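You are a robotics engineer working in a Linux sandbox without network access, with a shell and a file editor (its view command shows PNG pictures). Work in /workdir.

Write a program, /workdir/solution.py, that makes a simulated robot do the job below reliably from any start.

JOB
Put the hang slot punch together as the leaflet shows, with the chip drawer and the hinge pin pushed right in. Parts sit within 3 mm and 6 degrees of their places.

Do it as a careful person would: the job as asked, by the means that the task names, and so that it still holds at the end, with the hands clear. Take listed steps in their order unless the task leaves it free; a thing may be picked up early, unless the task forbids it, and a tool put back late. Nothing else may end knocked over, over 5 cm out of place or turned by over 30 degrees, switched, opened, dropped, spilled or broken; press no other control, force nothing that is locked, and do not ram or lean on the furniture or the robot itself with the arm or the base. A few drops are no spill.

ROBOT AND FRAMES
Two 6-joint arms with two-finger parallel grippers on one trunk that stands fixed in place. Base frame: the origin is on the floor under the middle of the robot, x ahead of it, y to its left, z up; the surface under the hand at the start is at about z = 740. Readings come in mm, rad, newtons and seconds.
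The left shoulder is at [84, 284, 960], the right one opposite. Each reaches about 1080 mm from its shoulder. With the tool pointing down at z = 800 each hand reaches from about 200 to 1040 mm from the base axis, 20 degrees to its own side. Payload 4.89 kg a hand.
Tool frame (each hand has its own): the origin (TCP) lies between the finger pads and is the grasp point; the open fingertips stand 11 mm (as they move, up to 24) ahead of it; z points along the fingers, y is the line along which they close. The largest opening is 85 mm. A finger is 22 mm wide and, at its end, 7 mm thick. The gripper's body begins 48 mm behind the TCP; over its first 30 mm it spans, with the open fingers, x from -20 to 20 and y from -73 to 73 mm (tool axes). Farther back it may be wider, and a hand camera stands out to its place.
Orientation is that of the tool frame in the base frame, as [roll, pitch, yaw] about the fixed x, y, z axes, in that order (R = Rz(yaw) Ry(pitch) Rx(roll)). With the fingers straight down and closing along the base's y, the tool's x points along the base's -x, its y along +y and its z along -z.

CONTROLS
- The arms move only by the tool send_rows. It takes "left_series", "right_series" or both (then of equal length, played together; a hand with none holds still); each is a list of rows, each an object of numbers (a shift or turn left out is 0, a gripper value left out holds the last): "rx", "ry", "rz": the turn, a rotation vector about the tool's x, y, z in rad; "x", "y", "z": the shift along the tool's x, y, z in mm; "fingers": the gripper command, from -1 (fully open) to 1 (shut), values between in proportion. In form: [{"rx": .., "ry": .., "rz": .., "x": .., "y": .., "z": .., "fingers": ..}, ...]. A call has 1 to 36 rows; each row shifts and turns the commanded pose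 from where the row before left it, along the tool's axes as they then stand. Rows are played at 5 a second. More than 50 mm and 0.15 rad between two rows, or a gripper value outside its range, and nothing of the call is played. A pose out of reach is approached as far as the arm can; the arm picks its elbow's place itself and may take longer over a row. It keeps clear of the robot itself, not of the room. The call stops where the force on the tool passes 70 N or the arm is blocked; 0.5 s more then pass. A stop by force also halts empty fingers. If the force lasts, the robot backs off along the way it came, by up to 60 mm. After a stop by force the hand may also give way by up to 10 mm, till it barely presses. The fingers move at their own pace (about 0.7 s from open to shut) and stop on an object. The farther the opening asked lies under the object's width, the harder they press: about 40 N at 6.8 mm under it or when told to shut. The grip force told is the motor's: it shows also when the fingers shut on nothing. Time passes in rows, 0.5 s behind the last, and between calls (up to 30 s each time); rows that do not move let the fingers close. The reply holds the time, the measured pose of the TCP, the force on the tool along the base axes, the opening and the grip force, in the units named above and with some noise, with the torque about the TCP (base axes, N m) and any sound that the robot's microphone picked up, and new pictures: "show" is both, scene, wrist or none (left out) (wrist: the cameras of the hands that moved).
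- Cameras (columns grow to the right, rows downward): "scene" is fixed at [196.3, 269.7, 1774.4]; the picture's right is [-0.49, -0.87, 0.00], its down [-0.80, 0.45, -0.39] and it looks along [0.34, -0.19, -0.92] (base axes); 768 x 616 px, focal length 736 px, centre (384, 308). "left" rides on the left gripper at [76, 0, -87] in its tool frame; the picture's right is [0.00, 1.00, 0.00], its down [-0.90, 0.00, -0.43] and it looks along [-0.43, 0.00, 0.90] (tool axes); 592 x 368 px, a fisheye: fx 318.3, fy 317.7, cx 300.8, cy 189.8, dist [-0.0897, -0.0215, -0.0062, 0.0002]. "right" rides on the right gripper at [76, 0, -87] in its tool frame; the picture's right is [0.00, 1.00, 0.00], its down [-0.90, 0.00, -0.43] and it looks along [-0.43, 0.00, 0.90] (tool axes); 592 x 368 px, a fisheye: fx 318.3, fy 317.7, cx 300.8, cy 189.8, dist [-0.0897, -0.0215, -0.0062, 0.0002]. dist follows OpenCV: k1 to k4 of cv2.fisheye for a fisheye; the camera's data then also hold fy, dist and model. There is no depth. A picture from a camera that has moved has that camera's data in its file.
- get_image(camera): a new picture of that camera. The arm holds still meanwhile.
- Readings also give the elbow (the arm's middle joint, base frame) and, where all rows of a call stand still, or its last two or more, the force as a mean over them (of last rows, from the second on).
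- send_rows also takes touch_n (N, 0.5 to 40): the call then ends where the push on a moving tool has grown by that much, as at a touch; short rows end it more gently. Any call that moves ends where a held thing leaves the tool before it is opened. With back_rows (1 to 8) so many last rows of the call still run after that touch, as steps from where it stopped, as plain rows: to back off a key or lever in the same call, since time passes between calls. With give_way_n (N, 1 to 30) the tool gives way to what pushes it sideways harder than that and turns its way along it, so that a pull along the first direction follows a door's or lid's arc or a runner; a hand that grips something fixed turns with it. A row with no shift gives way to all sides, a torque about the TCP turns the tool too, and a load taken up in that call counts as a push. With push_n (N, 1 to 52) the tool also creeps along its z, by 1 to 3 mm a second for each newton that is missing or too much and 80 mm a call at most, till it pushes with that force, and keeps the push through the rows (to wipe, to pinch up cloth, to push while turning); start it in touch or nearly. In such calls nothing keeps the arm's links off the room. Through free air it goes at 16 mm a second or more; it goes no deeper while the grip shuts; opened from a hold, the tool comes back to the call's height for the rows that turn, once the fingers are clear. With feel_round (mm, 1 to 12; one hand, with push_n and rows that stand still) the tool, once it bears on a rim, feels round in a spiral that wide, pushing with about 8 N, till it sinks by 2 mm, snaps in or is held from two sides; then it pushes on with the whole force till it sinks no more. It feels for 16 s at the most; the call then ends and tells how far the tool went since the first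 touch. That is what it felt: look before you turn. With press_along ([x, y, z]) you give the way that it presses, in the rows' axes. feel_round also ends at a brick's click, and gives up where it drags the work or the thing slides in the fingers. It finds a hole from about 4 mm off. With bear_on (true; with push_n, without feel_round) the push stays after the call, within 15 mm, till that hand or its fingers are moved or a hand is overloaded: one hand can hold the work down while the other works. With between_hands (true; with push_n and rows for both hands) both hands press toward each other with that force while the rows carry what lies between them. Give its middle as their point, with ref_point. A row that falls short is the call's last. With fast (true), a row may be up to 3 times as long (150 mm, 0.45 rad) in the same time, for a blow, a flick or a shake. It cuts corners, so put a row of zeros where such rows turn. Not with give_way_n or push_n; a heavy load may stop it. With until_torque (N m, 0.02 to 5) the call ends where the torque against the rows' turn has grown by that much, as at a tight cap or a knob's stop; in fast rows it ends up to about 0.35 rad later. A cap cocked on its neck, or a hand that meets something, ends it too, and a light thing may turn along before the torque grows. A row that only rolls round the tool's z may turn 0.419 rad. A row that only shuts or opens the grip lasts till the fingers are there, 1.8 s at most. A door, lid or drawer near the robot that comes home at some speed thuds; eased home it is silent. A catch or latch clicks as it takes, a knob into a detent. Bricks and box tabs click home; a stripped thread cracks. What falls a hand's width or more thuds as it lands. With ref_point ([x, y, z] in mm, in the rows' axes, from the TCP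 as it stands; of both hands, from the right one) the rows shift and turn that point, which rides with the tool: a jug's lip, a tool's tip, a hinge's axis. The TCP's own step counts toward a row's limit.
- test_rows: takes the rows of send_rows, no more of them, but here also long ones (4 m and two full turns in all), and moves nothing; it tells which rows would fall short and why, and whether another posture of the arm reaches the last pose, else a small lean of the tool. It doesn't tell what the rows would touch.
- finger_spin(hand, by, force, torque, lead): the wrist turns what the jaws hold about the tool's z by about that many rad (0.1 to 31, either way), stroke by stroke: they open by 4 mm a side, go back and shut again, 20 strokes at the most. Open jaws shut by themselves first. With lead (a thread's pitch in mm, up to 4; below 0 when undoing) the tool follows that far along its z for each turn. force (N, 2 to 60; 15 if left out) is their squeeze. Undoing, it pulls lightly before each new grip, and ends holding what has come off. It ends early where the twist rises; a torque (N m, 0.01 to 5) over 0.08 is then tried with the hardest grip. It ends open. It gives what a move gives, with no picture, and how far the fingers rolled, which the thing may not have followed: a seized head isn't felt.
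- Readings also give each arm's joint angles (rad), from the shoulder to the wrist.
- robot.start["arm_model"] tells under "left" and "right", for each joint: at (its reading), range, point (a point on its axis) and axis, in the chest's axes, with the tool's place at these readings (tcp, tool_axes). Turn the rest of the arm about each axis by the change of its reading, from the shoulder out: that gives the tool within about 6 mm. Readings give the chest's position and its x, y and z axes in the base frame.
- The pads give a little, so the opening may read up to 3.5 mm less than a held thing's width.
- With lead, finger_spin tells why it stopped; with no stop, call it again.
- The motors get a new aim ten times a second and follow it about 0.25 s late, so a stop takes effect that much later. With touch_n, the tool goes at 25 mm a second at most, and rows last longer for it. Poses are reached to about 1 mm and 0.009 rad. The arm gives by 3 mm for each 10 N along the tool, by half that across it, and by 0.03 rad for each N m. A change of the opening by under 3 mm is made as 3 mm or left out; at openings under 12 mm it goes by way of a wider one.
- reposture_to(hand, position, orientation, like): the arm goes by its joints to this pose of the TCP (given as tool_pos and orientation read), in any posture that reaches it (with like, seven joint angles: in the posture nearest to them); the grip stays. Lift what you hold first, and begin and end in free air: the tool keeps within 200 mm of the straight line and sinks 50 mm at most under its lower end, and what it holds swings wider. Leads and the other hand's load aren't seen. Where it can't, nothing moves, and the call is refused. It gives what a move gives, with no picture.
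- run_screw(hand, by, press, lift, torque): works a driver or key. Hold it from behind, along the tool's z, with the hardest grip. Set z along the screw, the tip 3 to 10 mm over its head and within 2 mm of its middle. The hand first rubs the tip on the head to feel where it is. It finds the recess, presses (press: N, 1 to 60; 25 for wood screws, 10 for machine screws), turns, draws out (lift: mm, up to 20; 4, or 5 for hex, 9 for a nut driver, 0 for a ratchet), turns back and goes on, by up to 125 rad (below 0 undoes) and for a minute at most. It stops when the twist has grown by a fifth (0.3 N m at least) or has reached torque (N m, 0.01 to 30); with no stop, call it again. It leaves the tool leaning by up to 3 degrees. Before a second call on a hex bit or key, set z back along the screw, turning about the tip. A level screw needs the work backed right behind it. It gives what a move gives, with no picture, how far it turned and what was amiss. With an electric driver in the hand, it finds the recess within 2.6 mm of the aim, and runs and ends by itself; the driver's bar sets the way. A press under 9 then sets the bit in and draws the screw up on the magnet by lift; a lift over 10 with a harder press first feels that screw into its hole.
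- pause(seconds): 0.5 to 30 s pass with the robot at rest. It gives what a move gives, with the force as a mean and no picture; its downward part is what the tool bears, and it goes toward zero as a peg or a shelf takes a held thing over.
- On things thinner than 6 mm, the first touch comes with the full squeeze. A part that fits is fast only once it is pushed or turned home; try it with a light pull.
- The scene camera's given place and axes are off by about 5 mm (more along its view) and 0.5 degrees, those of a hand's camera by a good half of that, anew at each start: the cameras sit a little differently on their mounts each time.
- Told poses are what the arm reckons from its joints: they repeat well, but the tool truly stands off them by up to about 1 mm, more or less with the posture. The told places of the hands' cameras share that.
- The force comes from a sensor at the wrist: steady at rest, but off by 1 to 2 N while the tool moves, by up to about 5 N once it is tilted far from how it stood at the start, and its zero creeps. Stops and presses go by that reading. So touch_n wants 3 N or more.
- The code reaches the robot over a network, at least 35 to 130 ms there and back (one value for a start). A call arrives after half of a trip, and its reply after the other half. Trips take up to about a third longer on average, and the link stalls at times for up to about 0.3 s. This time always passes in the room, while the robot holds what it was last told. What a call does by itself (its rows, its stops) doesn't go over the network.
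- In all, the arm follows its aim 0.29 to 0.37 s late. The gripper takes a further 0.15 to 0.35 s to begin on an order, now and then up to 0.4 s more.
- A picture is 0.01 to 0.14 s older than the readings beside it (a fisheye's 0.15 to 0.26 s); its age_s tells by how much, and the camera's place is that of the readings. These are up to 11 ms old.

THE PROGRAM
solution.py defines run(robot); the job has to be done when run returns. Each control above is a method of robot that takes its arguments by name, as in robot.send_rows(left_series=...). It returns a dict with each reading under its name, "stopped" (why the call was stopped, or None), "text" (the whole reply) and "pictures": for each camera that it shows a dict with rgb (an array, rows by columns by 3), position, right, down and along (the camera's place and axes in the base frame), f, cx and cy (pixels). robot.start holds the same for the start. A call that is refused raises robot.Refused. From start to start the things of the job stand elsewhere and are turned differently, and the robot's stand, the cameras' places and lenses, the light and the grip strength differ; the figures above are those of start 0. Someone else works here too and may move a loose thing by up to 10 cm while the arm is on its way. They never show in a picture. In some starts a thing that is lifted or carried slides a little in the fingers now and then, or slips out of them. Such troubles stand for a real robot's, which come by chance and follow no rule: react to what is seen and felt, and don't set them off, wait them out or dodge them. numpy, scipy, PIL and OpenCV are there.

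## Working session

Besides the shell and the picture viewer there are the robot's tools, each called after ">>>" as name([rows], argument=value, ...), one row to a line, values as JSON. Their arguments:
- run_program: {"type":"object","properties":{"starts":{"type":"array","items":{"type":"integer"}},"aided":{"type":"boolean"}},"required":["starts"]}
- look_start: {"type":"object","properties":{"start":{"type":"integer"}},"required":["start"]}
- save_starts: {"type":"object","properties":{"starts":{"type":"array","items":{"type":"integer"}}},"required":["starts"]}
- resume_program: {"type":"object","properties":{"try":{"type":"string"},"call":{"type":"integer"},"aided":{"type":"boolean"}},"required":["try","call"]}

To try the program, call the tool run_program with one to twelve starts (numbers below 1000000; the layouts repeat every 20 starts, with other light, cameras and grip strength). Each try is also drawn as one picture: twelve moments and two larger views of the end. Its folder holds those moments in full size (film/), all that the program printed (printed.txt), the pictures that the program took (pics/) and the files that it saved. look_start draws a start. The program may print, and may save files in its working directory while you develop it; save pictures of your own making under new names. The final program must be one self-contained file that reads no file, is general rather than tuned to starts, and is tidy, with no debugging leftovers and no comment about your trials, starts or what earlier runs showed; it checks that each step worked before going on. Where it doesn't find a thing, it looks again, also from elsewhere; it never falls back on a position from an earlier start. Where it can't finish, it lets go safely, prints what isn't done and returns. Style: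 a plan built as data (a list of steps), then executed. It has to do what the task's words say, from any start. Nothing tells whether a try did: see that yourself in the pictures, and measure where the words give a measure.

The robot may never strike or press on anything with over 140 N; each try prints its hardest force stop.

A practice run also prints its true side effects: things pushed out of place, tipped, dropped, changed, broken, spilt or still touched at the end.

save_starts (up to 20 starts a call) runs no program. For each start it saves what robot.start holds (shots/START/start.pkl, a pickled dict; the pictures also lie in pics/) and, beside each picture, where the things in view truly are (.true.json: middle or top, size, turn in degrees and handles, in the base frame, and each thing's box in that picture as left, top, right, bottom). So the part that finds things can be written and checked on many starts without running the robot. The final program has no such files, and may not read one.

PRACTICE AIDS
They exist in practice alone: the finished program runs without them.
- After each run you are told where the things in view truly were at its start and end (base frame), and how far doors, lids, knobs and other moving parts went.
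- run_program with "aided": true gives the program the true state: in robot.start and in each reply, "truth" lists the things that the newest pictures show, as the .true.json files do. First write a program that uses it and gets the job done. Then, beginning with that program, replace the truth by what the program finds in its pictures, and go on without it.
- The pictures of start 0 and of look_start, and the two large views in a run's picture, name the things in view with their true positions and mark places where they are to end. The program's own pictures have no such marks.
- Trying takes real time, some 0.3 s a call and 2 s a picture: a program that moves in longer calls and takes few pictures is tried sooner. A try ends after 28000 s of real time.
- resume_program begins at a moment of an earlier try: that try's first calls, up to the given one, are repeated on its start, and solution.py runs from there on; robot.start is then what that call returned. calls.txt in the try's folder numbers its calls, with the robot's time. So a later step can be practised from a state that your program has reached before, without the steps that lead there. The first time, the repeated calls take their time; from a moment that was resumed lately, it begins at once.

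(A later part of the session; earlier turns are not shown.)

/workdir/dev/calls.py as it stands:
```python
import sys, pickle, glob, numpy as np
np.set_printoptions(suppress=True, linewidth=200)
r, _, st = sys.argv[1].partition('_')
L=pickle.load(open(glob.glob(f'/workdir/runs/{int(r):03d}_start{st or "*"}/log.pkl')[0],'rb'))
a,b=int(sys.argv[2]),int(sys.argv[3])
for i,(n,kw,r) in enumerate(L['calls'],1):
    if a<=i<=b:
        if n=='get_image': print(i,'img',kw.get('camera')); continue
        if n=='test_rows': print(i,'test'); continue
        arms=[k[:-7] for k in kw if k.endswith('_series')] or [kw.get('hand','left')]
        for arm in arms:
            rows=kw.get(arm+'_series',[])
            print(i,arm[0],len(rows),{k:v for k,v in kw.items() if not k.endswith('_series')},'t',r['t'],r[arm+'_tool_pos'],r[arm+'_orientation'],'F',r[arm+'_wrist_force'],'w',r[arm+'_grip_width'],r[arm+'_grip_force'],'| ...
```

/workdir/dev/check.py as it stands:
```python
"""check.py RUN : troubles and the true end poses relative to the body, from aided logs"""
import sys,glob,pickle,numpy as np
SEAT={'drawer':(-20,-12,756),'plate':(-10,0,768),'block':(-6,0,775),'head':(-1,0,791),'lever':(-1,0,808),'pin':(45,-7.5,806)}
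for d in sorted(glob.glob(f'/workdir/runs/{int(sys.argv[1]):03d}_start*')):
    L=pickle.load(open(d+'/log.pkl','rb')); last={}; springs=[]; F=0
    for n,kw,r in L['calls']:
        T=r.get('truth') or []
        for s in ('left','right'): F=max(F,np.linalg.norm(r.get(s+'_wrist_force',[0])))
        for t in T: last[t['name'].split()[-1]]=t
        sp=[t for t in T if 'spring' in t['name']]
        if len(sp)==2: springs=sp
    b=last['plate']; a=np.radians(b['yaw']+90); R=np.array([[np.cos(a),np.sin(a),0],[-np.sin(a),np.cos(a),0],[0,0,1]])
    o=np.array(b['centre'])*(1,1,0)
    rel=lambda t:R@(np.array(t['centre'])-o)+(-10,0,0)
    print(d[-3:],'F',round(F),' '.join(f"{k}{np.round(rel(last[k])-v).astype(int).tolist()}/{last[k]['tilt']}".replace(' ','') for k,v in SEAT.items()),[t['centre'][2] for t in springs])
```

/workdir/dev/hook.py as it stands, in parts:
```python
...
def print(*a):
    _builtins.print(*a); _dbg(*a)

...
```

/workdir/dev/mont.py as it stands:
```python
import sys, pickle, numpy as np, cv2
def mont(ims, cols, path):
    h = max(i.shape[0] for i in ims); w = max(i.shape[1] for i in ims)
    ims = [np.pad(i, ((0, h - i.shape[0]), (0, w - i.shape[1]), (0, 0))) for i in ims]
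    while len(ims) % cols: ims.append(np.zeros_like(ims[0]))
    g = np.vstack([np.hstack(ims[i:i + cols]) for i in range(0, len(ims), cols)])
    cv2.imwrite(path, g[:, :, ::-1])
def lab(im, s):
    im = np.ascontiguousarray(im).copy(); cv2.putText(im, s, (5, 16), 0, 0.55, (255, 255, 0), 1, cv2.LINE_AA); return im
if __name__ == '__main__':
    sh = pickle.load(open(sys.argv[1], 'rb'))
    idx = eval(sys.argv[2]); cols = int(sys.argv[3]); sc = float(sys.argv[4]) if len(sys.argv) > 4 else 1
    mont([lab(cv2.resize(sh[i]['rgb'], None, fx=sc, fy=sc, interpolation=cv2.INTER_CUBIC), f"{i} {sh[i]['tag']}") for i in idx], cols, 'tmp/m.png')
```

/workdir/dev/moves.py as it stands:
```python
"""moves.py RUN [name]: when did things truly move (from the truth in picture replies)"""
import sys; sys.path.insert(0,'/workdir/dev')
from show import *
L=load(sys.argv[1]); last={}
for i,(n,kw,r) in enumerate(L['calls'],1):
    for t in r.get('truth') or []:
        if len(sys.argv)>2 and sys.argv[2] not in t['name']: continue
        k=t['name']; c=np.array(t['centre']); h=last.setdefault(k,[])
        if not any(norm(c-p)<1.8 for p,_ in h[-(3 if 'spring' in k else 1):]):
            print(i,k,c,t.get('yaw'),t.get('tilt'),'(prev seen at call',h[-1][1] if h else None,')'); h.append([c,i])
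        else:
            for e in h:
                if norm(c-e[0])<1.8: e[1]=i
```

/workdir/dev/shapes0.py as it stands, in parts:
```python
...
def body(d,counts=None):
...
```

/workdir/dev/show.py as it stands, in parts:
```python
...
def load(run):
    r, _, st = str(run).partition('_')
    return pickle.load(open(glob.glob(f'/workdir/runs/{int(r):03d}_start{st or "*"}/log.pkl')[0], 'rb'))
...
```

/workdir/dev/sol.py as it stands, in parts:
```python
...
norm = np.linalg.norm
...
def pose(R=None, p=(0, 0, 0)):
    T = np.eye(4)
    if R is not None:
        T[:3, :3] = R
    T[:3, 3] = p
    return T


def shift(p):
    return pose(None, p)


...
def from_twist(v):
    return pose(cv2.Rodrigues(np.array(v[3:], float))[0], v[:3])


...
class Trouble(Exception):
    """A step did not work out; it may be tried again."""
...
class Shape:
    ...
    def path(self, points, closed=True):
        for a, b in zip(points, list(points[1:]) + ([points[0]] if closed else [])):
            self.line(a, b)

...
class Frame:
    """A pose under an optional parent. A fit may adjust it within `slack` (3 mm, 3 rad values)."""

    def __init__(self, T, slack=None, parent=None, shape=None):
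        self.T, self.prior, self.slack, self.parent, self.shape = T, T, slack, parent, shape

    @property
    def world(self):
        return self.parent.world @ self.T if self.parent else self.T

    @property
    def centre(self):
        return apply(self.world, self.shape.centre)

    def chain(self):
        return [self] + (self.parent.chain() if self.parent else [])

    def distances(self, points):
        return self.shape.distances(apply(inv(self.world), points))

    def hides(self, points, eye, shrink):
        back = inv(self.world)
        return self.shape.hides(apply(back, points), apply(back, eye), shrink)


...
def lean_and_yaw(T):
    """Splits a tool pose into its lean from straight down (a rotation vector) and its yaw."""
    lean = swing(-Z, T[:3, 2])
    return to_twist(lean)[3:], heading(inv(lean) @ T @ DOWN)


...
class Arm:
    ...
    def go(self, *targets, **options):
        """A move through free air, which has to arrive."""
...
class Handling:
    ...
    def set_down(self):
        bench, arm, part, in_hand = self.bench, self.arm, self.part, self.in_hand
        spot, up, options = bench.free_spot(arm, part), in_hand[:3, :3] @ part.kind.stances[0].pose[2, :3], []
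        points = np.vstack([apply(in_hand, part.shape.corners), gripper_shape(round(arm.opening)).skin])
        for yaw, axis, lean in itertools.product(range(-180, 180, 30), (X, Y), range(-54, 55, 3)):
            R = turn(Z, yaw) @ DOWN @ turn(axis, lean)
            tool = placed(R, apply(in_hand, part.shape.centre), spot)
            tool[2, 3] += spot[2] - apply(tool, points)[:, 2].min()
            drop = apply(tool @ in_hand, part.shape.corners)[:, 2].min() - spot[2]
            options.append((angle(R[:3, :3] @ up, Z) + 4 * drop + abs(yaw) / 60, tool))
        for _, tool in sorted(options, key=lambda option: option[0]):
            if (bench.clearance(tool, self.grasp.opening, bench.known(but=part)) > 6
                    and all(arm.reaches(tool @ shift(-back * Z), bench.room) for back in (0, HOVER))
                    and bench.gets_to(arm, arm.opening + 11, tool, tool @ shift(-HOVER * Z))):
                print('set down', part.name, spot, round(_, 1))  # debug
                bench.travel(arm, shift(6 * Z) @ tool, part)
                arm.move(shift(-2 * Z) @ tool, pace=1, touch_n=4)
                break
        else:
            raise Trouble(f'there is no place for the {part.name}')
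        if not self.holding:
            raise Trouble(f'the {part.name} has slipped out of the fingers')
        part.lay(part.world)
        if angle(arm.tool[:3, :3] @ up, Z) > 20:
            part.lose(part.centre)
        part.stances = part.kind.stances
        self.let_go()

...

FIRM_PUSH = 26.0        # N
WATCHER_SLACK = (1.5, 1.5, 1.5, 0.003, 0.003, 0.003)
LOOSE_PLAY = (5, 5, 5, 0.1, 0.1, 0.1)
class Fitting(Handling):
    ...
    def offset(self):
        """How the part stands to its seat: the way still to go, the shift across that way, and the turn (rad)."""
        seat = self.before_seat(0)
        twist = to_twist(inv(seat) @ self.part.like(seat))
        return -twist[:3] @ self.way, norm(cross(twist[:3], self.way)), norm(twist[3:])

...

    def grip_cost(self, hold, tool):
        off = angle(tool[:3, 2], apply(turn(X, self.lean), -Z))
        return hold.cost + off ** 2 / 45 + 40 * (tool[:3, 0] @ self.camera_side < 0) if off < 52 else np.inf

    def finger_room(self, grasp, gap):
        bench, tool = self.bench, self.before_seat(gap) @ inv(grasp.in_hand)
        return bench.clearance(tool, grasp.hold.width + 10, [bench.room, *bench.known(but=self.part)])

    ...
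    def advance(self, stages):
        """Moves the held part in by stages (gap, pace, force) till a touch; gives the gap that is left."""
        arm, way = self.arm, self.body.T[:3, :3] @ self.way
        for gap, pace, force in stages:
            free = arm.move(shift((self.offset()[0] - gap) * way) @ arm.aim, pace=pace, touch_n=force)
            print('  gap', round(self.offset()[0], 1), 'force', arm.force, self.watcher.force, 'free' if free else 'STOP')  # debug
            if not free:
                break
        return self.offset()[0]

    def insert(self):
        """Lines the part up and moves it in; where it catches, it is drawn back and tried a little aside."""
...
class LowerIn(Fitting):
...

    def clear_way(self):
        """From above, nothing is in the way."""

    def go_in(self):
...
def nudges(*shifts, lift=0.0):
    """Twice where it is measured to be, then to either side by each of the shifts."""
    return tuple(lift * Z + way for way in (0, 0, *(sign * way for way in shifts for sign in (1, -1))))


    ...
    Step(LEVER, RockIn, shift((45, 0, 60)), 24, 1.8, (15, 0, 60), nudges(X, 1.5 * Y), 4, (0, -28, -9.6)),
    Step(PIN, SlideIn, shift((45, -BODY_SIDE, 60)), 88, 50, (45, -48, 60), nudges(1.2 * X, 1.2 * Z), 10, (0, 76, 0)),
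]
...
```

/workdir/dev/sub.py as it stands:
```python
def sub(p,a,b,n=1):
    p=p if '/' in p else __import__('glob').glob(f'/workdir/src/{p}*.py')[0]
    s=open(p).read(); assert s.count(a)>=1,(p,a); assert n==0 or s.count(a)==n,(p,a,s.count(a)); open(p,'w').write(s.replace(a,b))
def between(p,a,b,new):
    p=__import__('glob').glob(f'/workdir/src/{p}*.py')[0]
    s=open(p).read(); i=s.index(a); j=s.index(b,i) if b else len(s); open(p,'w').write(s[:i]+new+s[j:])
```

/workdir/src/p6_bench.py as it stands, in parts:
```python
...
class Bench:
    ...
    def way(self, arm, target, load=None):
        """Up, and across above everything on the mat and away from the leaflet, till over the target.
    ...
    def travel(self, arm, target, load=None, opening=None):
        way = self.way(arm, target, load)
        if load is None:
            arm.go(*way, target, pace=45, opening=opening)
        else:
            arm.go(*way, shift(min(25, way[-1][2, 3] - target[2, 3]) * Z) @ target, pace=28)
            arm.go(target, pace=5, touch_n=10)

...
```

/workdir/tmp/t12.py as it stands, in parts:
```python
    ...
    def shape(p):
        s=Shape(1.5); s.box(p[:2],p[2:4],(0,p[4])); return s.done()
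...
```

```bash
cd /workdir; export OMP_NUM_THREADS=1 OPENBLAS_NUM_THREADS=1; python3 dev/check.py 21 | cut -c1-150; grep -n -B12 -A22 "passed its limit" runs/021_start173/debug.txt | cut -c1-200 | head -60; python3 dev/moves.py 21_173 drawer | head; python3 dev/moves.py 21_173 leaflet | head -3
```

```text
172 F 30 drawer[-1,0,0]/0 plate[0,0,0]/0 block[0,0,0]/0 head[0,0,0]/2 lever[0,0,0]/0 pin[0,-1,0]/15 [788.0, 788.0]
173 F 55 drawer[-1,0,0]/0 plate[0,0,0]/0 block[0,0,0]/0 head[0,0,0]/2 lever[-1,0,0]/1 pin[-1,0,0]/135 [788.0, 788.0]
174 F 30 drawer[-1,0,0]/0 plate[0,0,0]/0 block[0,0,0]/0 head[0,0,0]/2 lever[0,0,0]/1 pin[0,0,0]/15 [788.0, 788.0]
175 F 28 drawer[0,-1,0]/0 plate[0,0,0]/0 block[1,0,0]/0 head[1,0,0]/2 lever[0,0,0]/0 pin[1,0,0]/15 [788.0, 788.0]
176 F 30 drawer[0,0,0]/0 plate[0,0,0]/0 block[0,0,0]/0 head[0,1,0]/1 lever[0,1,0]/1 pin[0,0,0]/15 [788.0, 788.0]
177 F 29 drawer[-1,-1,0]/0 plate[0,0,0]/0 block[0,0,0]/0 head[0,-1,0]/2 lever[0,-1,0]/0 pin[-1,0,0]/15 [788.0, 788.0]
178 F 29 drawer[-1,0,0]/0 plate[0,0,0]/0 block[0,0,0]/0 head[0,0,0]/2 lever[0,0,0]/0 pin[-1,0,0]/15 [788.0, 788.0]
179 F 32 drawer[-1,0,0]/0 plate[0,0,0]/0 block[0,0,0]/0 head[0,0,0]/2 lever[0,-1,0]/0 pin[0,0,0]/15 [788.0, 788.0]
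180 F 30 drawer[0,-1,0]/0 plate[0,0,0]/0 block[0,0,0]/0 head[0,0,0]/2 lever[-1,1,0]/0 pin[-1,0,0]/15 [788.0, 788.0]
181 F 30 drawer[0,0,0]/0 plate[0,0,0]/0 block[0,0,0]/0 head[0,0,0]/1 lever[0,0,0]/1 pin[0,0,0]/15 [788.0, 788.0]
182 F 29 drawer[-1,0,0]/0 plate[0,0,0]/0 block[0,0,0]/0 head[0,0,0]/2 lever[0,0,0]/0 pin[0,0,0]/15 [788.0, 788.0]
183 F 29 drawer[-1,0,0]/0 plate[0,0,0]/0 block[0,0,0]/0 head[0,0,0]/1 lever[0,1,0]/1 pin[-1,2,0]/15 [788.0, 788.0]
35-[56]     hinge pin [408. -29. 751.] 0.39 
36-[56]     return spring [651. 262. 753.] 0.91 
37-[56]     return spring [651. 262. 753.] 0.91 taken
38-[56]     return spring [445. 210. 753.] 0.68 
39-[56]     return spring [445. 210. 753.] 0.68 
40-[56]     return spring [581. 184. 753.] 0.38 
41-[56]     return spring [581. 184. 753.] 0.38 
42-[56] == chip drawer
43-[63] found chip drawer [ 583.2 -303.7  754.4] [ 0.007 -0.003  1.   ] 84 [0.88 0.86] 0.86
44-[64]    grasp cost 1.2
45-[66] pick right [ 625.2 -308.4  772.7] [0.02 0.1  0.  ] -6 (0, -82.3, 9) 41.8 moved [-0.2 -0.2  0.3] [0.88 0.86 0.79]
46-[71] grip 22.1 40.4 [-0.1  0.6  0.2] [ 0.002 -0.     0.049  0.    -0.     0.   ]
47:[72] chip drawer: the right arm was stopped: stopped in row 24 (right hand): the force on the tool passed its limit at 86 N (the readings are from after the stop); the commanded pose is now the mea
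48-[73] set down chip drawer [ 561.46033925 -316.1676171   745.46170558] 0.0
49-[77] == clearing the left hand
50-[77] == clearing the right hand
51-[78] == chip drawer
52-[84] found die plate [443.8 154.8 754.9] [0.01  0.009 1.   ] 0 [0.66 0.67] 0.66
53-[84]    neighbour return spring [445.4 209.8 753.4] [446.6 213.8 753.8] 0.85
54-[90] found guide block [557.5 154.7 757.1] [-0.     0.002  1.   ] 0 [0.71 0.73] 0.72
55-[97] found slot punch lever [411.1 -64.  753.2] [ 0.137 -0.015  0.99 ] 173 [0.75 0.66] 0.68
56-[103]        chip drawer [ 615. -314.  746.] 0.165 [ 635. -314.  754.] 0.77 cover 0.93
57-[103]        chip drawer [ 665. -312.  746.] 0.106 [ 635. -314.  754.] 0.77 cover 0.93
58-[103]    likely [([635.0, -314.0, 754.0], 0.77)]
59-[109] found chip drawer [ 635.1 -314.   754.6] [ 0.007 -0.002  1.   ] 90 [0.85 0.87] 0.85
60-[110]    grasp cost 1.2
61-[112] pick right [ 677.4 -313.5  772.7] [0.01 0.1  0.  ] 0 (0, -82.3, 9) 41.8 moved [-0.2  0.5  0.2] [0.85 0.87 0.85]
62-[117] grip 22.1 41.0 [ 0.   0.2 -0.1] [-0.142 -0.    -0.426  0.    -0.006 -0.   ]
63-[118]    !! heard: thud
64-[118]    !! stopped in row 22 (right hand): the held thing left the tool; the commanded pose is now the measured one
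65-[118] chip drawer: the right arm was stopped: stopped in row 22 (right hand): the held thing left the tool; the commanded pose is now the measured one
66-[120] == clearing the left hand
67-[120] == clearing the right hand
68-[121] == chip drawer
69-[127] found die plate [443.9 154.6 755.1] [-0.008 -0.005  1.   ] 0 [0.71 0.81] 0.74
1 chip drawer [ 584. -304.  754.] -6.0 0 (prev seen at call None )
72 chip drawer [ 555. -142.  789.] -88.0 74 (prev seen at call 71 )
73 chip drawer [ 558. -138.  799.] -89.0 73 (prev seen at call 72 )
74 chip drawer [ 598. -313.  787.] 0.0 70 (prev seen at call 73 )
75 chip drawer [ 600. -314.  787.] 0.0 70 (prev seen at call 74 )
76 chip drawer [ 636. -314.  754.] 0.0 0 (prev seen at call 75 )
118 chip drawer [ 549. -142.  754.] -76.0 0 (prev seen at call 117 )
181 chip drawer [ 552. -112.  783.] -90.0 1 (prev seen at call 180 )
182 chip drawer [ 553. -112.  758.] -90.0 1 (prev seen at call 181 )
187 chip drawer [ 554. -107.  755.] -90.0 1 (prev seen at call 186 )
1 punch leaflet [ 823. -100.  873.] -90.0 0 (prev seen at call None )
```

```bash
cd /workdir; grep -n -B26 -A16 "does not sit" runs/021_start180/debug.txt | cut -c1-200
```

```text
140-[323]   rock True 12.9 [-0.4  0.1 -1. ] -1.1 None
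141-[324]   gap -0.0 force [-1.1 -0.8  2.4] [-2.  -1.1  0.4] free
142-[328]   track slot punch lever [0.77 0.25 0.23 0.24 0.16 0.16] [-0.214  0.319 -0.676  0.    -0.006  0.006]
143-[328]   inspect slot punch lever 0.77 [0.35 0.11] [-0.676  0.385  0.009] [0.84 0.62] [571.749  86.159 745.116   0.     -0.002   0.006]
144-[328] == hinge pin
145-[336] found hinge pin [ 405.9 -215.8  750.9] [-0.177 -0.044  0.983] 8 [0.69 0.61] 0.63
146-[338]    grasp cost 15.6
147-[340] pick right [ 413.8 -263.   772.5] [0.05 0.06 0.  ] -82 (0, -16, 0) 33.6 moved [0.  0.3 0.4] [0.7  0.6  0.55]
148-[345] grip 14.0 23.7 [-0.5  0.1  0. ] [ 0.259  0.     0.118  0.     0.001 -0.   ]
149-[351]   measure [0.43 0.49] slip [-0.527 -0.119 -0.667  0.    -0.002 -0.004] body [0.5 0.6] [571.978  86.358 745.793   0.001  -0.      0.009]
150-[354]   off [-0.639  5.207 -4.645  0.007  0.001 -0.   ] left [ 0.453 -0.492  0.554  0.003 -0.     0.   ]
151-[356]   measure [0.4  0.57] slip [ 0.643 -0.25  -0.866 -0.     0.023  0.001] body [0.62 0.62] [571.691  86.351 746.026   0.002  -0.001   0.009]
152-[359]   off [-0.508 -0.131 -1.691 -0.026 -0.     0.001] left [-0.48  -0.475  1.005 -0.001 -0.005 -0.001]
153-[362]   gap 78.5 force [-0.7 -0.2 -0.2] [-1.6 -0.5  0.4] free
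154-[363]   gap 74.3 force [-0.2 -8.4  0.8] [-1.3  2.5 -0.2] free
155-[364]   gap 39.9 force [ 0.1  0.  -0.4] [-1.9  1.2  1. ] STOP
156-[371]   push 6 4.2 [-0.2 -0.1 -0.7] [-1.5  0.6  0.3] [617.  148.1 824.6] None
157-[372]   push 9 7.1 [ 0.   0.1 -0.3] [-1.7  0.6  0.6] [617.  148.1 824.6] None
158-[373]   push 12 10.2 [ 0.2 -0.2 -0.9] [-1.3  0.2  0.4] [617.  148.1 824.6] None
159-[374]   push 15 13.3 [-0.2 -0.2 -0.7] [-1.5  0.5  0.4] [617.  148.1 824.6] None
160-[375]   push 18 16.2 [-0.1 -0.2 -0.6] [-1.6  0.4  0.6] [617.  148.1 824.6] None
161-[376]   push 21 17.5 [ 0.  -5.2  1.2] [-1.8  0.6 -0.1] [617.  148.1 824.5] None
162-[377]   push 24 19.0 [ 1.8 -9.1 -0.7] [-1.9  3.8 -0.2] [616.8 148.9 824.7] None
163-[378]   push 27 20.1 [  1.5 -14.4   1.1] [-2.1  7.1  0.1] [616.7 150.  824.7] None
164-[388]   track hinge pin [0.14 0.09 0.04 0.04 0.04 0.03] [ 0.024 -0.957  0.008 -0.    -0.    -0.   ]
165-[388]   inspect hinge pin 0.14 [0.05 0.14] [0.957 0.025 0.   ] [0.7  0.75] [574.892  88.99  746.085  -0.     -0.001   0.058]
166:[388] hinge pin: the hinge pin does not sit in its place
167-[388] == clearing the left hand
168-[389] == clearing the right hand
169-[391] == hinge pin
170-[397]   track hinge pin [0.25 0.13 0.07 0.09 0.1  0.11 0.09 0.08 0.13 0.07 0.04 0.04] [ 0.078 -0.29   0.065  0.    -0.    -0.   ]
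171-[397] found hinge pin [620.   83.9 805.9] [-0.  0.  1.] 3 [0.48 0.3 ] 0.42
172-[403]        hinge pin [616. -38. 745.] 0.164 [618.   7. 751.] 0.62 cover 0.33
173-[403]        hinge pin [554. 276. 745.] 0.098 [550. 239. 763.] 0.21 cover 0.08
174-[403]        hinge pin [624. -24. 745.] 0.071 [618.   7. 751.] 0.61 cover 0.33
175-[403]        hinge pin [556. 236. 745.] 0.063 [550. 240. 763.] 0.21 cover 0.06
176-[403]        hinge pin [612. 134. 745.] 0.055 [580. 130. 784.] 0.1 cover 0.53
177-[403]        hinge pin [574.  44. 745.] 0.05 [615.   7. 763.] 0.63 cover 0.25
178-[403]        hinge pin [540.  42. 745.] 0.048 [578.  45. 784.] 0.07 cover 0.12
179-[403]        hinge pin [546. 130. 745.] 0.044 [582. 127. 775.] 0.12 cover 0.61
180-[403]    likely [([618.0, 7.0, 751.0], 0.61), ([615.0, 7.0, 763.0], 0.55), ([550.0, 239.0, 763.0], 0.13), ([582.0, 127.0, 775.0], 0.12), ([578.0, 45.0, 784.0], 0.05)]
181-[409] found hinge pin [618.    6.1 753.1] [0.089 0.003 0.996] -1 [0.74 0.64] 0.67
182-[410]    grasp cost 8.1
```

```bash
cd /workdir; export OMP_NUM_THREADS=1 OPENBLAS_NUM_THREADS=1; python3 dev/calls.py 21_173 70 77 | cut -c1-200; cat > tmp/t83.py <<'E'
import sys; sys.path.insert(0,'/workdir/dev')
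from show import *
L=load(sys.argv[1]); k=int(sys.argv[2])
n,kw,r=L['calls'][k-1]; key=[x for x in kw if x.endswith('_series')][0]; s=key[:-7]
p=[c[2] for c in L['calls'][:k-1] if s+'_tool_pos' in c[2]][-1]
T=pose(Rotation.from_euler('xyz',p[s+'_orientation']).as_matrix(),p[s+'_tool_pos'])
for i,row in enumerate(kw[key],1):
    T=T@from_twist([row.get(a,0) for a in ('x','y','z','rx','ry','rz')]); print(i,T[:3,3].round().tolist(),round(lean_and_yaw(T)[1]),end=' | ')
print(); print(r['text'][:600])
E
python3 tmp/t83.py 21_173 72
```

```text
70 r 2 {} t 127.0 [625.3, -307.9, 772.8] [3.131, -0.101, 3.042] F [-0.2, 0.3, 0.4] w 42.5 0.1 | oF [0.3, -0.4, 0.2] 
71 r 1 {} t 128.9 [625.3, -307.9, 772.8] [3.131, -0.101, 3.042] F [-0.1, 0.6, 0.2] w 22.1 40.4 | oF [0.0, -0.1, 0.3] 
72 r 24 {} t 134.2 [555.7, -155.2, 837.7] [3.138, -0.124, 1.574] F [-2.7, 0.3, -2.9] w 22.1 41.2 | oF [0.3, -0.1, -0.1] stopped in row 24 (right hand): the force on the tool passed its limit at 86 N (
73 test
74 r 22 {} t 139.5 [612.9, -313.2, 835.1] [3.14, -0.096, -3.14] F [4.5, -0.3, 54.4] w 22.1 41.0 | oF [0.3, 0.2, 1.0] 
75 r 20 {'touch_n': 5} t 140.6 [614.8, -314.2, 835.9] [3.14, -0.094, -3.14] F [0.7, 1.0, 7.0] w 22.1 41.0 | oF [0.0, -0.4, 0.6] stopped in row 3 (right hand): the force on the tool changed by as much 
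76 r 1 {} t 142.7 [614.9, -314.2, 835.8] [3.14, -0.098, -3.14] F [-0.3, 0.0, 0.3] w 32.6 0.0 | oF [0.0, -0.6, 0.6] 
77 r 5 {} t 144.3 [618.2, -313.7, 875.7] [3.14, -0.098, -3.14] F [-0.3, 0.5, -0.3] w 32.6 0.0 | oF [0.0, 0.0, 0.8] 
1 [625.0, -308.0, 800.0] -6 | 2 [625.0, -308.0, 828.0] -6 | 3 [625.0, -308.0, 855.0] -6 | 4 [625.0, -308.0, 883.0] -6 | 5 [609.0, -308.0, 883.0] -6 | 6 [592.0, -308.0, 883.0] -6 | 7 [589.0, -297.0, 883.0] -12 | 8 [586.0, -285.0, 883.0] -19 | 9 [583.0, -273.0, 883.0] -25 | 10 [580.0, -261.0, 883.0] -32 | 11 [577.0, -249.0, 883.0] -38 | 12 [574.0, -237.0, 883.0] -45 | 13 [571.0, -226.0, 883.0] -51 | 14 [568.0, -214.0, 883.0] -58 | 15 [565.0, -202.0, 883.0] -64 | 16 [562.0, -190.0, 883.0] -70 | 17 [559.0, -178.0, 883.0] -77 | 18 [556.0, -166.0, 883.0] -83 | 19 [553.0, -155.0, 883.0] -90 | 20 [553.0, -155.0, 883.0] -90 | 21 [553.0, -155.0, 857.0] -90 | 22 [553.0, -154.0, 830.0] -90 | 23 [553.0, -154.0, 803.0] -90 | 24 [553.0, -154.0, 803.0] -90 | 
t: 134.2
left_tool_pos: [431.1, 334.7, 1046.4]
left_orientation: [-3.14, 0.002, 3.136]
left_wrist_force: [0.3, -0.1, -0.1]
left_moment: [0.01, 0.03, 0.01]
left_grip_width: 85.3
left_grip_force: 0.0
left_joint angles: [-0.134, -0.307, 0.0, 2.075, 1.77, 1.569, -0.14]
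left_elbow: [-67.0, 395.9, 1364.9]
right_tool_pos: [555.7, -155.2, 837.7]
right_orientation: [3.138, -0.124, 1.574]
right_wrist_force: [-2.7, 0.3, -2.9]
right_moment: [-0.04, -0.26, -0.03]
right_grip_width: 22.1
right_grip_force: 41.2
right_joint angles: [0.195, 0.379, 0.0, 1.988, 2.393, 1.45, 1.765]
right_elbow: [212.0, -383.1, 135
```

```bash
cd /workdir; export OMP_NUM_THREADS=1 OPENBLAS_NUM_THREADS=1; python3 dev/moves.py 21_180 pin | head -14;  python3 dev/calls.py 21_180 361 380 | cut -c1-230
```

```text
1 hinge pin [ 408. -216.  751.] -80.0 3 (prev seen at call None )
346 hinge pin [620. -14. 835.] -91.0 8 (prev seen at call 345 )
347 hinge pin [620. -14. 810.] -91.0 8 (prev seen at call 346 )
352 hinge pin [620.  -9. 806.] -91.0 8 (prev seen at call 351 )
357 hinge pin [621. -10. 804.] -91.0 9 (prev seen at call 356 )
359 hinge pin [619. -10. 805.] -91.0 9 (prev seen at call 358 )
362 hinge pin [618.   0. 804.] -90.0 9 (prev seen at call 361 )
363 hinge pin [619.   4. 804.] -91.0 9 (prev seen at call 362 )
364 hinge pin [619.   7. 805.] -90.0 14 (prev seen at call 363 )
365 hinge pin [620.   6. 751.] -92.0 14 (prev seen at call 364 )
418 hinge pin [627.  -9. 835.] -88.0 10 (prev seen at call 417 )
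419 hinge pin [627.  -9. 810.] -88.0 10 (prev seen at call 418 )
424 hinge pin [627.  -5. 807.] -87.0 9 (prev seen at call 423 )
425 hinge pin [626.  -4. 805.] -87.0 9 (prev seen at call 424 )
361 l 6 {'touch_n': 6} t 658.0 [616.6, 143.8, 824.4] [-3.14, 0.382, 1.579] F [-1.6, -0.5, 0.3] w 10.1 0.0 | oF [-0.4, 0.3, -0.3] 
362 r 5 {'touch_n': 10} t 659.7 [617.3, -47.7, 824.0] [3.135, -0.082, 1.576] F [-0.7, -0.2, -0.2] w 13.7 23.5 | oF [-1.6, -0.5, 0.4] 
363 r 9 {'touch_n': 10} t 662.2 [618.2, -43.4, 824.2] [3.133, -0.078, 1.574] F [-0.2, -8.4, 0.8] w 13.7 23.4 | oF [-1.3, 2.5, -0.2] 
364 r 32 {'touch_n': 16} t 666.7 [618.0, -8.9, 824.4] [3.135, -0.073, 1.571] F [0.1, 0.0, -0.4] w 5.5 22.4 | oF [-1.9, 1.2, 1.0] stopped in row 19 (right hand): the force on the tool changed by as much as was asked; the commanded 
365 r 1 {} t 668.2 [618.1, -9.2, 824.4] [3.136, -0.082, 1.571] F [-0.7, 0.2, -0.5] w 33.9 0.1 | oF [-2.0, 2.0, 0.5] 
366 r 5 {} t 670.0 [617.4, -12.7, 866.1] [3.136, -0.082, 1.571] F [-1.0, 0.4, -0.2] w 33.9 0.2 | oF [-1.9, 1.8, 0.8] 
367 r 3 {} t 671.4 [618.4, -70.5, 865.1] [3.136, -0.084, 1.571] F [-0.7, 0.4, -0.4] w 33.9 0.1 | oF [-2.0, 2.0, 0.5] 
368 r 31 {} t 679.1 [617.6, -38.4, 825.1] [3.14, 0.276, -1.559] F [-0.9, 0.2, 0.4] w 0.0 19.2 | oF [-1.9, 0.9, 0.8] 
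369 r 5 {'touch_n': 15} t 680.9 [616.7, -26.4, 825.3] [3.14, 0.276, -1.559] F [-0.8, 0.1, -0.4] w 0.0 19.2 | oF [-1.8, 0.9, 0.4] 
370 r 36 {'touch_n': 26.0} t 688.8 [616.1, 14.7, 825.7] [3.14, 0.276, -1.559] F [-1.2, 0.2, -0.3] w 0.0 19.9 | oF [-1.5, 0.5, 0.4] 
371 r 7 {'touch_n': 26.0} t 691.0 [616.7, 22.0, 826.0] [3.14, 0.276, -1.559] F [-1.1, 0.1, -0.3] w 0.0 19.4 | oF [-1.5, 0.6, 0.3] 
372 r 4 {'touch_n': 26.0} t 692.5 [617.1, 24.9, 825.8] [3.14, 0.276, -1.559] F [-0.9, 0.3, 0.1] w 0.0 19.6 | oF [-1.7, 0.6, 0.6] 
373 r 4 {'touch_n': 26.0} t 694.1 [616.3, 28.0, 826.0] [3.14, 0.276, -1.559] F [-0.7, 0.0, -0.5] w 0.0 19.9 | oF [-1.3, 0.2, 0.4] 
374 r 4 {'touch_n': 26.0} t 695.6 [616.6, 31.1, 825.9] [3.14, 0.276, -1.559] F [-1.1, 0.0, -0.3] w 0.0 19.6 | oF [-1.5, 0.5, 0.4] 
375 r 4 {'touch_n': 26.0} t 697.2 [615.7, 34.0, 825.9] [3.14, 0.276, -1.559] F [-1.0, 0.0, -0.2] w 0.0 19.4 | oF [-1.6, 0.4, 0.6] 
376 r 4 {'touch_n': 26.0} t 698.7 [616.7, 35.3, 825.9] [-3.141, 0.272, -1.559] F [-0.9, -5.0, 1.6] w 0.0 14.2 | oF [-1.8, 0.6, -0.1] 
377 r 4 {'touch_n': 26.0} t 700.2 [617.5, 36.8, 825.9] [3.141, 0.265, -1.561] F [0.9, -8.9, -0.3] w 0.0 14.1 | oF [-1.9, 3.8, -0.2] 
378 r 4 {'touch_n': 26.0} t 701.8 [618.4, 37.9, 825.8] [-3.14, 0.262, -1.56] F [0.6, -14.2, 1.5] w 0.0 14.0 | oF [-2.1, 7.1, 0.1] 
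379 r 36 {} t 709.8 [617.5, -9.0, 825.7] [3.142, 0.276, -1.559] F [-0.9, 0.9, -0.2] w 0.0 19.5 | oF [-0.1, 2.9, 0.1] 
380 r 21 {} t 714.7 [617.6, -37.8, 825.6] [3.14, 0.276, -1.559] F [-0.9, 0.9, -0.4] w 0.0 19.1 | oF [-0.5, 2.6, 0.3] 
```

```bash
cd /workdir; for f in runs/01[6-9]*/debug.txt runs/02*/debug.txt; do grep -B2 -A3 -E "pick .*\((-9, 0, 6|-13, 0, 2\) 74|-4, 0, 4|0, -55, 6|0, -35, 6|0, -78, 9|0, 14, 0|-42, 0, 9|-70, 0, 8|-57, 0, 8)" $f | grep -E "cost|pick|measure|set down|stopped:" | cut -c1-100 | tr '\n' ' ' | sed "s|^|$(echo $f | cut -c6-17) |; s/  */ /g; s/\$/\n/" | cut -c1-330; done
```

```text
016_start120 [151] grasp cost 119.4 [153] pick right [ 499.5 -133.4 772.1] [-0.1 -0. 0. ] -91 (0, -35, 6) 57 moved [-0.1 -0. 0.6] [ [164] measure [0.73 0.67] slip [-1.316 0.657 -0.012 0.006 -0.007 0.009] body [0.83 0.68] [573.0 [364] grasp cost 85.9 [366] pick right [677.1 -4.6 767.7] [-0.04 0.13 0. ] 18 (-70, 0, 8) 76 moved [0.
016_start123 [76] grasp cost 48.7 [78] pick right [ 494.7 -217. 771.9] [0.12 0.29 0. ] -21 (0, -55, 6) 51 moved [-0.8 0.1 0.5] [0 [90] measure [0.6 0.66] slip [0.981 0.135 0.089 0. 0.006 0.001] body [0.73 0.65] [574.429 -17. 
017_start134 [103] grasp cost 71.8 [105] pick right [ 215.9 -129.3 771.4] [-0.06 -0.08 0. ] -38 (0, -55, 6) 57 moved [-0.1 0.1 0.1 [116] measure [0.48 0.75] slip [-0.425 0.117 -0.563 -0. -0.011 -0.002] body [0.08 0.71] [424.2 
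017_start136 [66] grasp cost 8.9 [68] pick right [ 515.3 -124.3 770.1] [-0. -0.03 0. ] -22 (-57, 0, 8) 76 moved [ 0.5 0.1 -0.3] [75] set down slot punch lever [ 612.26752301 -317.69452917 745.46092132] 1.2 [76] !! stopped in row 6 (right hand): the held thing left the tool; the commanded pose is now th 
017_start140 [291] grasp cost 89.0 [293] pick right [677.3 -3.9 767.9] [-0.03 0.13 0. ] 19 (-70, 0, 8) 76 moved [-0.1 0.2 0.1] [0 [305] measure [0.47 0.81] slip [ 1.552 -0.695 0.961 0.008 -0.006 -0.014] body [0.68 0.6 ] [574.8 
017_start143 [70] grasp cost 52.3 [72] pick right [ 495.2 -215.7 772.3] [0.12 0.29 0. ] -21 (0, -55, 6) 51 moved [0.2 0.2 0.3] [0.86 [83] measure [0.74 0.77] slip [ 0.112 -0.656 -0.019 0.005 -0.004 0.002] body [0.77 0.75] [573.68 
019_start136 [67] grasp cost 8.9 [69] pick right [ 514.4 -124.1 770.7] [-0.01 -0.04 0. ] -22 (-57, 0, 8) 76 moved [-0.4 0.3 -0. ] [76] set down slot punch lever [ 612.06663505 -317.60759069 745.53217329] 1.3 
019_start144 [112] grasp cost 71.8 [114] pick right [ 378.4 -232.1 771.2] [ 0.03 -0.1 0. ] 12 (0, -55, 6) 57 moved [-0.5 0. -0.1] [125] measure [0.65 0.76] slip [-0.414 -0.867 0.377 0.011 0.004 0.01 ] body [0.77 0.72] [525.5 
019_start156 [66] grasp cost 8.9 [68] pick right [ 516.2 -121.7 769.7] [-0. -0.03 0. ] -22 (-57, 0, 8) 76 moved [ 0.6 0.2 -0.3] [74] set down slot punch lever [ 611.55203499 -316.41347315 745.51309049] 0.8 
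020_start160 [286] grasp cost 107.2 [289] pick right [675.9 -4.9 767.4] [-0.05 0.14 0. ] 19 (-70, 0, 8) 70 moved [ 0.2 0. -0.2] [0 [301] set down slot punch lever [ 590.39705467 -216.44594226 745.1742244 ] 0.9 
020_start163 [76] grasp cost 52.3 [78] pick right [ 496.9 -215.2 771.9] [0.12 0.29 0. ] -21 (0, -55, 6) 51 moved [ 0.1 -0.1 0.3] [0 [89] measure [0.73 0.69] slip [ 0.77 0.881 0.259 0.008 -0.001 -0.007] body [0.69 0.72] [575.35 [209] grasp cost inf [210] grasp cost 17.6 [212] pick left [559.9 66.7 770.5] [-0.01 0. 0. ] -83 (-9, 0
020_start166 [170] grasp cost inf [171] grasp cost 18.0 [173] pick left [512.1 162.2 771. ] [-0.02 0.01 0. ] -90 (-9, 0, 6) 66.1 moved [ 0.3 0.4 -0.1] [ [180] set down guide block [541.1439349 382.91333569 745.46991834] 0.3 [181] !! stopped in row 5 (left hand): the held thing left the tool; the commanded pose is now th [196] gr
021_start173 [172] grasp cost 71.4 [174] pick right [ 548.9 -143.8 772.1] [0.41 0.11 0. ] -76 (0, -35, 6) 57 moved [ 0.7 -0.1 0.1] [ [186] measure [0.75 0.72] slip [-0.025 -0.521 -0.483 0.001 -0.009 -0.005] body [0.68 0.75] [573.5 
021_start174 [90] grasp cost 71.8 [92] pick right [ 214. -130.3 771. ] [-0.06 -0.08 0. ] -38 (0, -55, 6) 57 moved [-0.2 -0.1 0.1] [103] measure [0.69 0.86] slip [-0.141 1.126 0.166 -0.005 -0.005 0.002] body [0.52 0.71] [423.3 
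021_start175 [63] grasp cost inf [65] grasp cost 15.7 [67] pick right [ 301.6 -221.9 769.3] [-0.17 -0.08 0. ] 59 (0, -55, 6) 57 moved [-0.3 -0.2 0.4] [73] set down chip drawer [ 392.85811905 -136.272382 745.43670888] 1.7 
021_start176 [66] grasp cost 8.9 [68] pick right [ 514.6 -121.9 770.1] [-0.01 -0.04 0. ] -22 (-57, 0, 8) 76 moved [-0.5 0.1 -0.1] [75] set down slot punch lever [ 612.34668597 -306.34686402 745.25658236] 1.3 
021_start180 [304] grasp cost 92.4 [306] pick right [675.9 -5.5 767.5] [-0.04 0.13 0. ] 19 (-70, 0, 8) 70 moved [0.2 0.1 0. ] [0.83 [318] measure [0.67 0.81] slip [-0.783 -0.721 -0.176 -0.001 -0.003 -0.006] body [0.79 0.61] [571.9 
021_start183 [77] grasp cost 52.3 [79] pick right [ 495.1 -217.2 772.8] [0.12 0.29 0. ] -21 (0, -55, 6) 51 moved [-0.4 -0.1 0.4] [0 [90] measure [0.75 0.75] slip [-1.613 -0.66 -0.704 0.006 -0.008 -0.004] body [0.76 0.75] [572.9 
```

```bash
cd /workdir; export OMP_NUM_THREADS=1 OPENBLAS_NUM_THREADS=1; python3 dev/show.py 21_180 | grep -E "call (350|351|355|356) "; python3 - <<'E'
import glob,re,collections
import numpy as np
D=collections.defaultdict(list)
for f in sorted(glob.glob('runs/01[5-9]*/debug.txt')+glob.glob('runs/02*/debug.txt')):
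    name='';k=0
    for l in open(f):
        m=re.search(r'== (.*)',l)
        if m: name=m.group(1)
        if '  off ' in l: k=0
        m=re.search(r'gap (\S+) force \[([^\]]*)\].* (free|STOP)',l)
        if m:
            v=np.array(m.group(2).split(),float); ax=-v[1] if name in('chip drawer','hinge pin') else v[2]
            D[name,k].append((round(ax,1),m.group(3)[0],float(m.group(1)),f[5:17])); k+=1
for k,v in sorted(D.items()):
    v.sort(); print(k,len(v),'stops',[(x[2],x[3][-3:]) for x in v if x[1]=='S'][:8],'max free',[(x[0],x[2],x[3][-3:]) for x in v if x[1]=='f'][-4:])
E
```

```text
f486 [80, 81] ['body'] call 350 0.58 
f487 [80, 81] ['pin'] call 350 0.43 
f488 [80, 81] ['pin', 'body'] call 350 0.46/0.56 
f489 [82, 83] ['body'] call 355 0.63 
f490 [82, 83] ['pin'] call 355 0.48 
f491 [82, 83] ['pin', 'body'] call 355 0.49/0.62 
('chip drawer', 0) 75 stops [] max free [(np.float64(1.1), 71.1, '115'), (np.float64(1.1), 71.1, '162'), (np.float64(1.2), 70.8, '145'), (np.float64(1.6), 70.8, '171')]
('chip drawer', 1) 75 stops [(66.3, '171')] max free [(np.float64(1.8), 63.0, '131'), (np.float64(5.7), 65.0, '178'), (np.float64(6.1), 64.8, '112'), (np.float64(7.5), 64.7, '172')]
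('chip drawer', 2) 74 stops [(59.8, '178'), (60.3, '112'), (61.0, '172')] max free [(np.float64(1.7), 8.7, '162'), (np.float64(2.2), 5.9, '161'), (np.float64(2.3), 6.7, '124'), (np.float64(2.3), 31.0, '123')]
('die plate', 0) 74 stops [(34.4, '141'), (34.9, '110'), (35.2, '119')] max free [(np.float64(0.5), 33.4, '94/'), (np.float64(1.2), 34.5, '150'), (np.float64(1.3), 34.3, '182'), (np.float64(3.8), 34.8, '121')]
('die plate', 1) 71 stops [(2.5, '137'), (1.9, '178'), (1.6, '125'), (2.3, '152'), (3.6, '172'), (1.6, '174'), (2.6, '126'), (1.1, '143')] max free [(np.float64(3.3), -0.2, '88/'), (np.float64(4.1), -0.3, '94/'), (np.float64(4.9), -0.3, '163')]
('guide block', 0) 73 stops [] max free [(np.float64(-0.2), 29.0, '141'), (np.float64(0.0), 29.4, '163'), (np.float64(0.1), 29.7, '141'), (np.float64(1.1), 30.6, '168')]
('guide block', 1) 73 stops [(16.6, '141'), (-0.2, '178'), (-0.3, '146'), (0.1, '110'), (-0.5, '132'), (-0.4, '113'), (-0.3, '112'), (-0.2, '84/')] max free [(np.float64(4.8), -0.5, '179'), (np.float64(4.8), -0.4, '122'), (np.float64(4.9), -0.1, '175'), (np.float64(5.0), -0.2, '164')]
('hinge pin', 0) 72 stops [] max free [(np.float64(1.3), 78.9, '161'), (np.float64(1.3), 79.2, '122'), (np.float64(1.4), 79.3, '150'), (np.float64(1.7), 79.1, '110')]
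('hinge pin', 1) 72 stops [] max free [(np.float64(1.7), 71.6, '177'), (np.float64(3.7), 72.0, '137'), (np.float64(4.4), 71.9, '142'), (np.float64(8.4), 74.3, '180')]
('hinge pin', 2) 72 stops [(39.9, '180')] max free [(np.float64(3.3), 6.9, '145'), (np.float64(3.3), 7.1, '170'), (np.float64(3.3), 8.9, '128'), (np.float64(4.7), 5.3, '142')]
('punch head', 0) 73 stops [(5.7, '163'), (7.2, '119')] max free [(np.float64(0.2), 5.3, '139'), (np.float64(0.6), 4.3, '151'), (np.float64(2.5), 4.8, '164'), (np.float64(3.2), 5.2, '140')]
('punch head', 1) 71 stops [(-1.2, '112'), (0.4, '118'), (0.1, '168'), (-0.0, '132'), (0.5, '174'), (-0.2, '88/'), (-0.8, '143'), (-0.1, '152')] max free [(np.float64(5.1), 0.0, '141'), (np.float64(5.4), 0.4, '180'), (np.float64(6.1), -0.7, '164'), (np.float64(6.8), -0.3, '140')]
('return spring', 0) 143 stops [(23.1, '124')] max free [(np.float64(1.3), 19.0, '173'), (np.float64(1.6), 19.1, '171'), (np.float64(1.8), 19.6, '146'), (np.float64(2.5), 18.6, '94/')]
('return spring', 1) 142 stops [(-0.4, '152'), (0.5, '148'), (-0.9, '126'), (4.8, '151'), (7.2, '122'), (0.3, '163'), (-0.5, '126'), (0.2, '166')] max free [(np.float64(5.7), -0.7, '140'), (np.float64(5.9), -0.3, '164'), (np.float64(6.0), -0.9, '166'), (np.float64(6.5), -0.7, '173')]
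('slot punch lever', 0) 75 stops [(1.1, '119'), (6.8, '170'), (1.2, '135'), (0.6, '174'), (2.1, '150'), (-0.0, '112'), (0.3, '130'), (2.1, '166')] max free [(np.float64(5.2), -0.3, '164'), (np.float64(5.3), -0.2, '166'), (np.float64(5.4), -0.3, '144'), (np.float64(5.4), 0.9, '172')]
```

```bash
cd /workdir; export OMP_NUM_THREADS=1 OPENBLAS_NUM_THREADS=1; python3 dev/show.py 21_180 488,491 2 f
```

```text
(no output)
```

View /workdir/tmp/m.png

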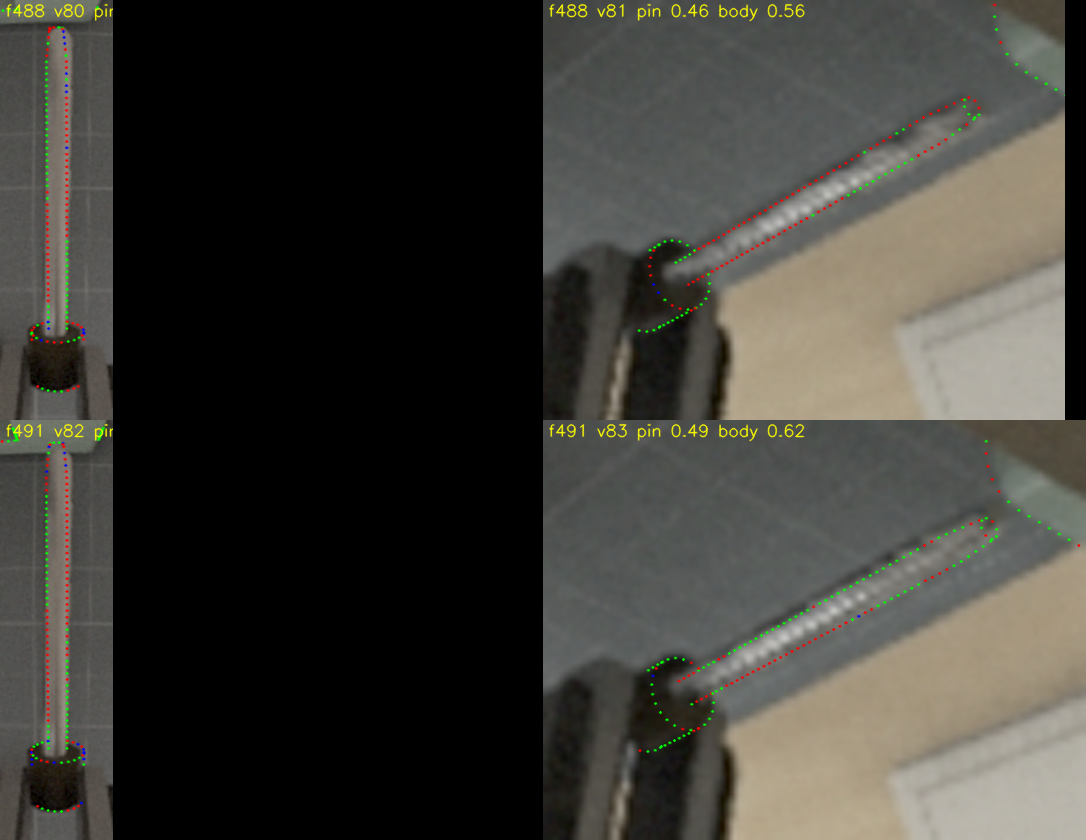

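```bash
cd /workdir; export OMP_NUM_THREADS=1 OPENBLAS_NUM_THREADS=1; python3 - <<'E'
import sys; sys.path.insert(0,'dev')
from sub import *
sub('p6','''            arm.go(*way, shift(min(25, way[-1][2, 3] - target[2, 3]) * Z) @ target, pace=28)
''','''            arm.go(*way, pace=28)
''')
sub('p8','''        arm, way = self.arm, self.body.T[:3, :3] @ self.way
        for gap, pace, force in stages:''','''        arm, way, unloaded = self.arm, self.body.T[:3, :3] @ self.way, self.arm.force
        for gap, pace, force in stages:''')
sub('p8','''            if not free:
                break
        return self.offset()[0]
''','''            if not free or (unloaded - arm.force) @ way > CAUGHT:
                break
        self.check_hold()
        return self.offset()[0]
''')
sub('p8','''FIRM_PUSH = 26.0        # N
''','''CAUGHT, FIRM_PUSH = 5.0, 26.0       # N
''')
sub('p8','''        if not self.holding:
            raise Trouble(f'the {self.part.name} has slipped out of the fingers')
        part, contact''','''        self.check_hold()
        part, contact''')
sub('p8','''        if not self.holding:
            raise Trouble(f'the {part.name} has slipped out of the fingers')
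''','''        self.check_hold()
''')
sub('p8','''    @property
    def in_hand(self):
        return self.part.parent.T @ self.part.T
''','''    @property
    def in_hand(self):
        return self.part.parent.T @ self.part.T

    def check_hold(self):
        if not self.holding:
            raise Trouble(f'the {self.part.name} has slipped out of the fingers')
''')
sub('p8','''    def clear_way(self):
        """From above, nothing is in the way."""
''','''    def grip_cost(self, hold, tool):
        """Held far from its middle, a part might swing down and catch the body as it is carried over."""
        return super().grip_cost(hold, tool) if norm((hold.point - self.part.shape.centre)[:2]) < 20 else np.inf

    def clear_way(self):
        """From above, nothing is in the way."""
''')
sub('p9','nudges(1.2 * X, 1.2 * Z), 10','nudges(1.6 * Z, 1.2 * X), 10')
E
grep -n -A14 "gap 1[0-9]\.[0-9] .*STOP" runs/020_start160/debug.txt | head -5; python3 dev/calls.py 20_160 134 138 | cut -c1-250; grep -c "slipped" runs/0{15,16,17,19,20,21}*/printed.txt | grep -v ":0"
```

```text
74:[136]   gap 15.6 force [-0.5  2.9  0.1] [ 1.7 -0.1  0.1] STOP
75-[137] die plate: the die plate has slipped out of the fingers
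76-[139] == clearing the left hand
77-[140] == clearing the right hand
78-[141] == die plate
134 l 2 {} t 249.8 [562.1, 87.0, 824.3] [-3.131, 0.002, -3.138] F [-0.5, -0.2, -0.2] w 56.9 23.2 | oF [1.4, -0.3, 0.2] 
135 l 10 {'touch_n': 7.0} t 252.5 [562.7, 86.8, 816.9] [-3.131, 0.003, -3.138] F [2.1, -0.2, 0.2] w 56.9 22.8 | oF [1.7, -0.2, 0.3] 
136 l 18 {'touch_n': 7} t 255.3 [562.3, 88.7, 798.8] [-3.136, 0.002, -3.135] F [-0.5, 2.9, 0.1] w 38.2 1.1 | oF [1.7, -0.1, 0.1] stopped in row 11 (left hand): the force on the tool changed by as much as was asked; the commanded pose now l
137 l 8 {} t 257.7 [562.5, 83.5, 823.9] [-3.133, -0.005, 3.142] F [-0.2, -0.1, -0.5] w 0.0 18.6 | oF [1.6, -0.4, 0.0] 
138 l 1 {} t 259.6 [562.5, 83.5, 823.9] [-3.133, -0.005, 3.142] F [-0.3, 0.1, -0.3] w 77.8 0.0 | oF [1.7, -0.4, 0.1] 
runs/015_start119/printed.txt:1
runs/020_start160/printed.txt:1
```

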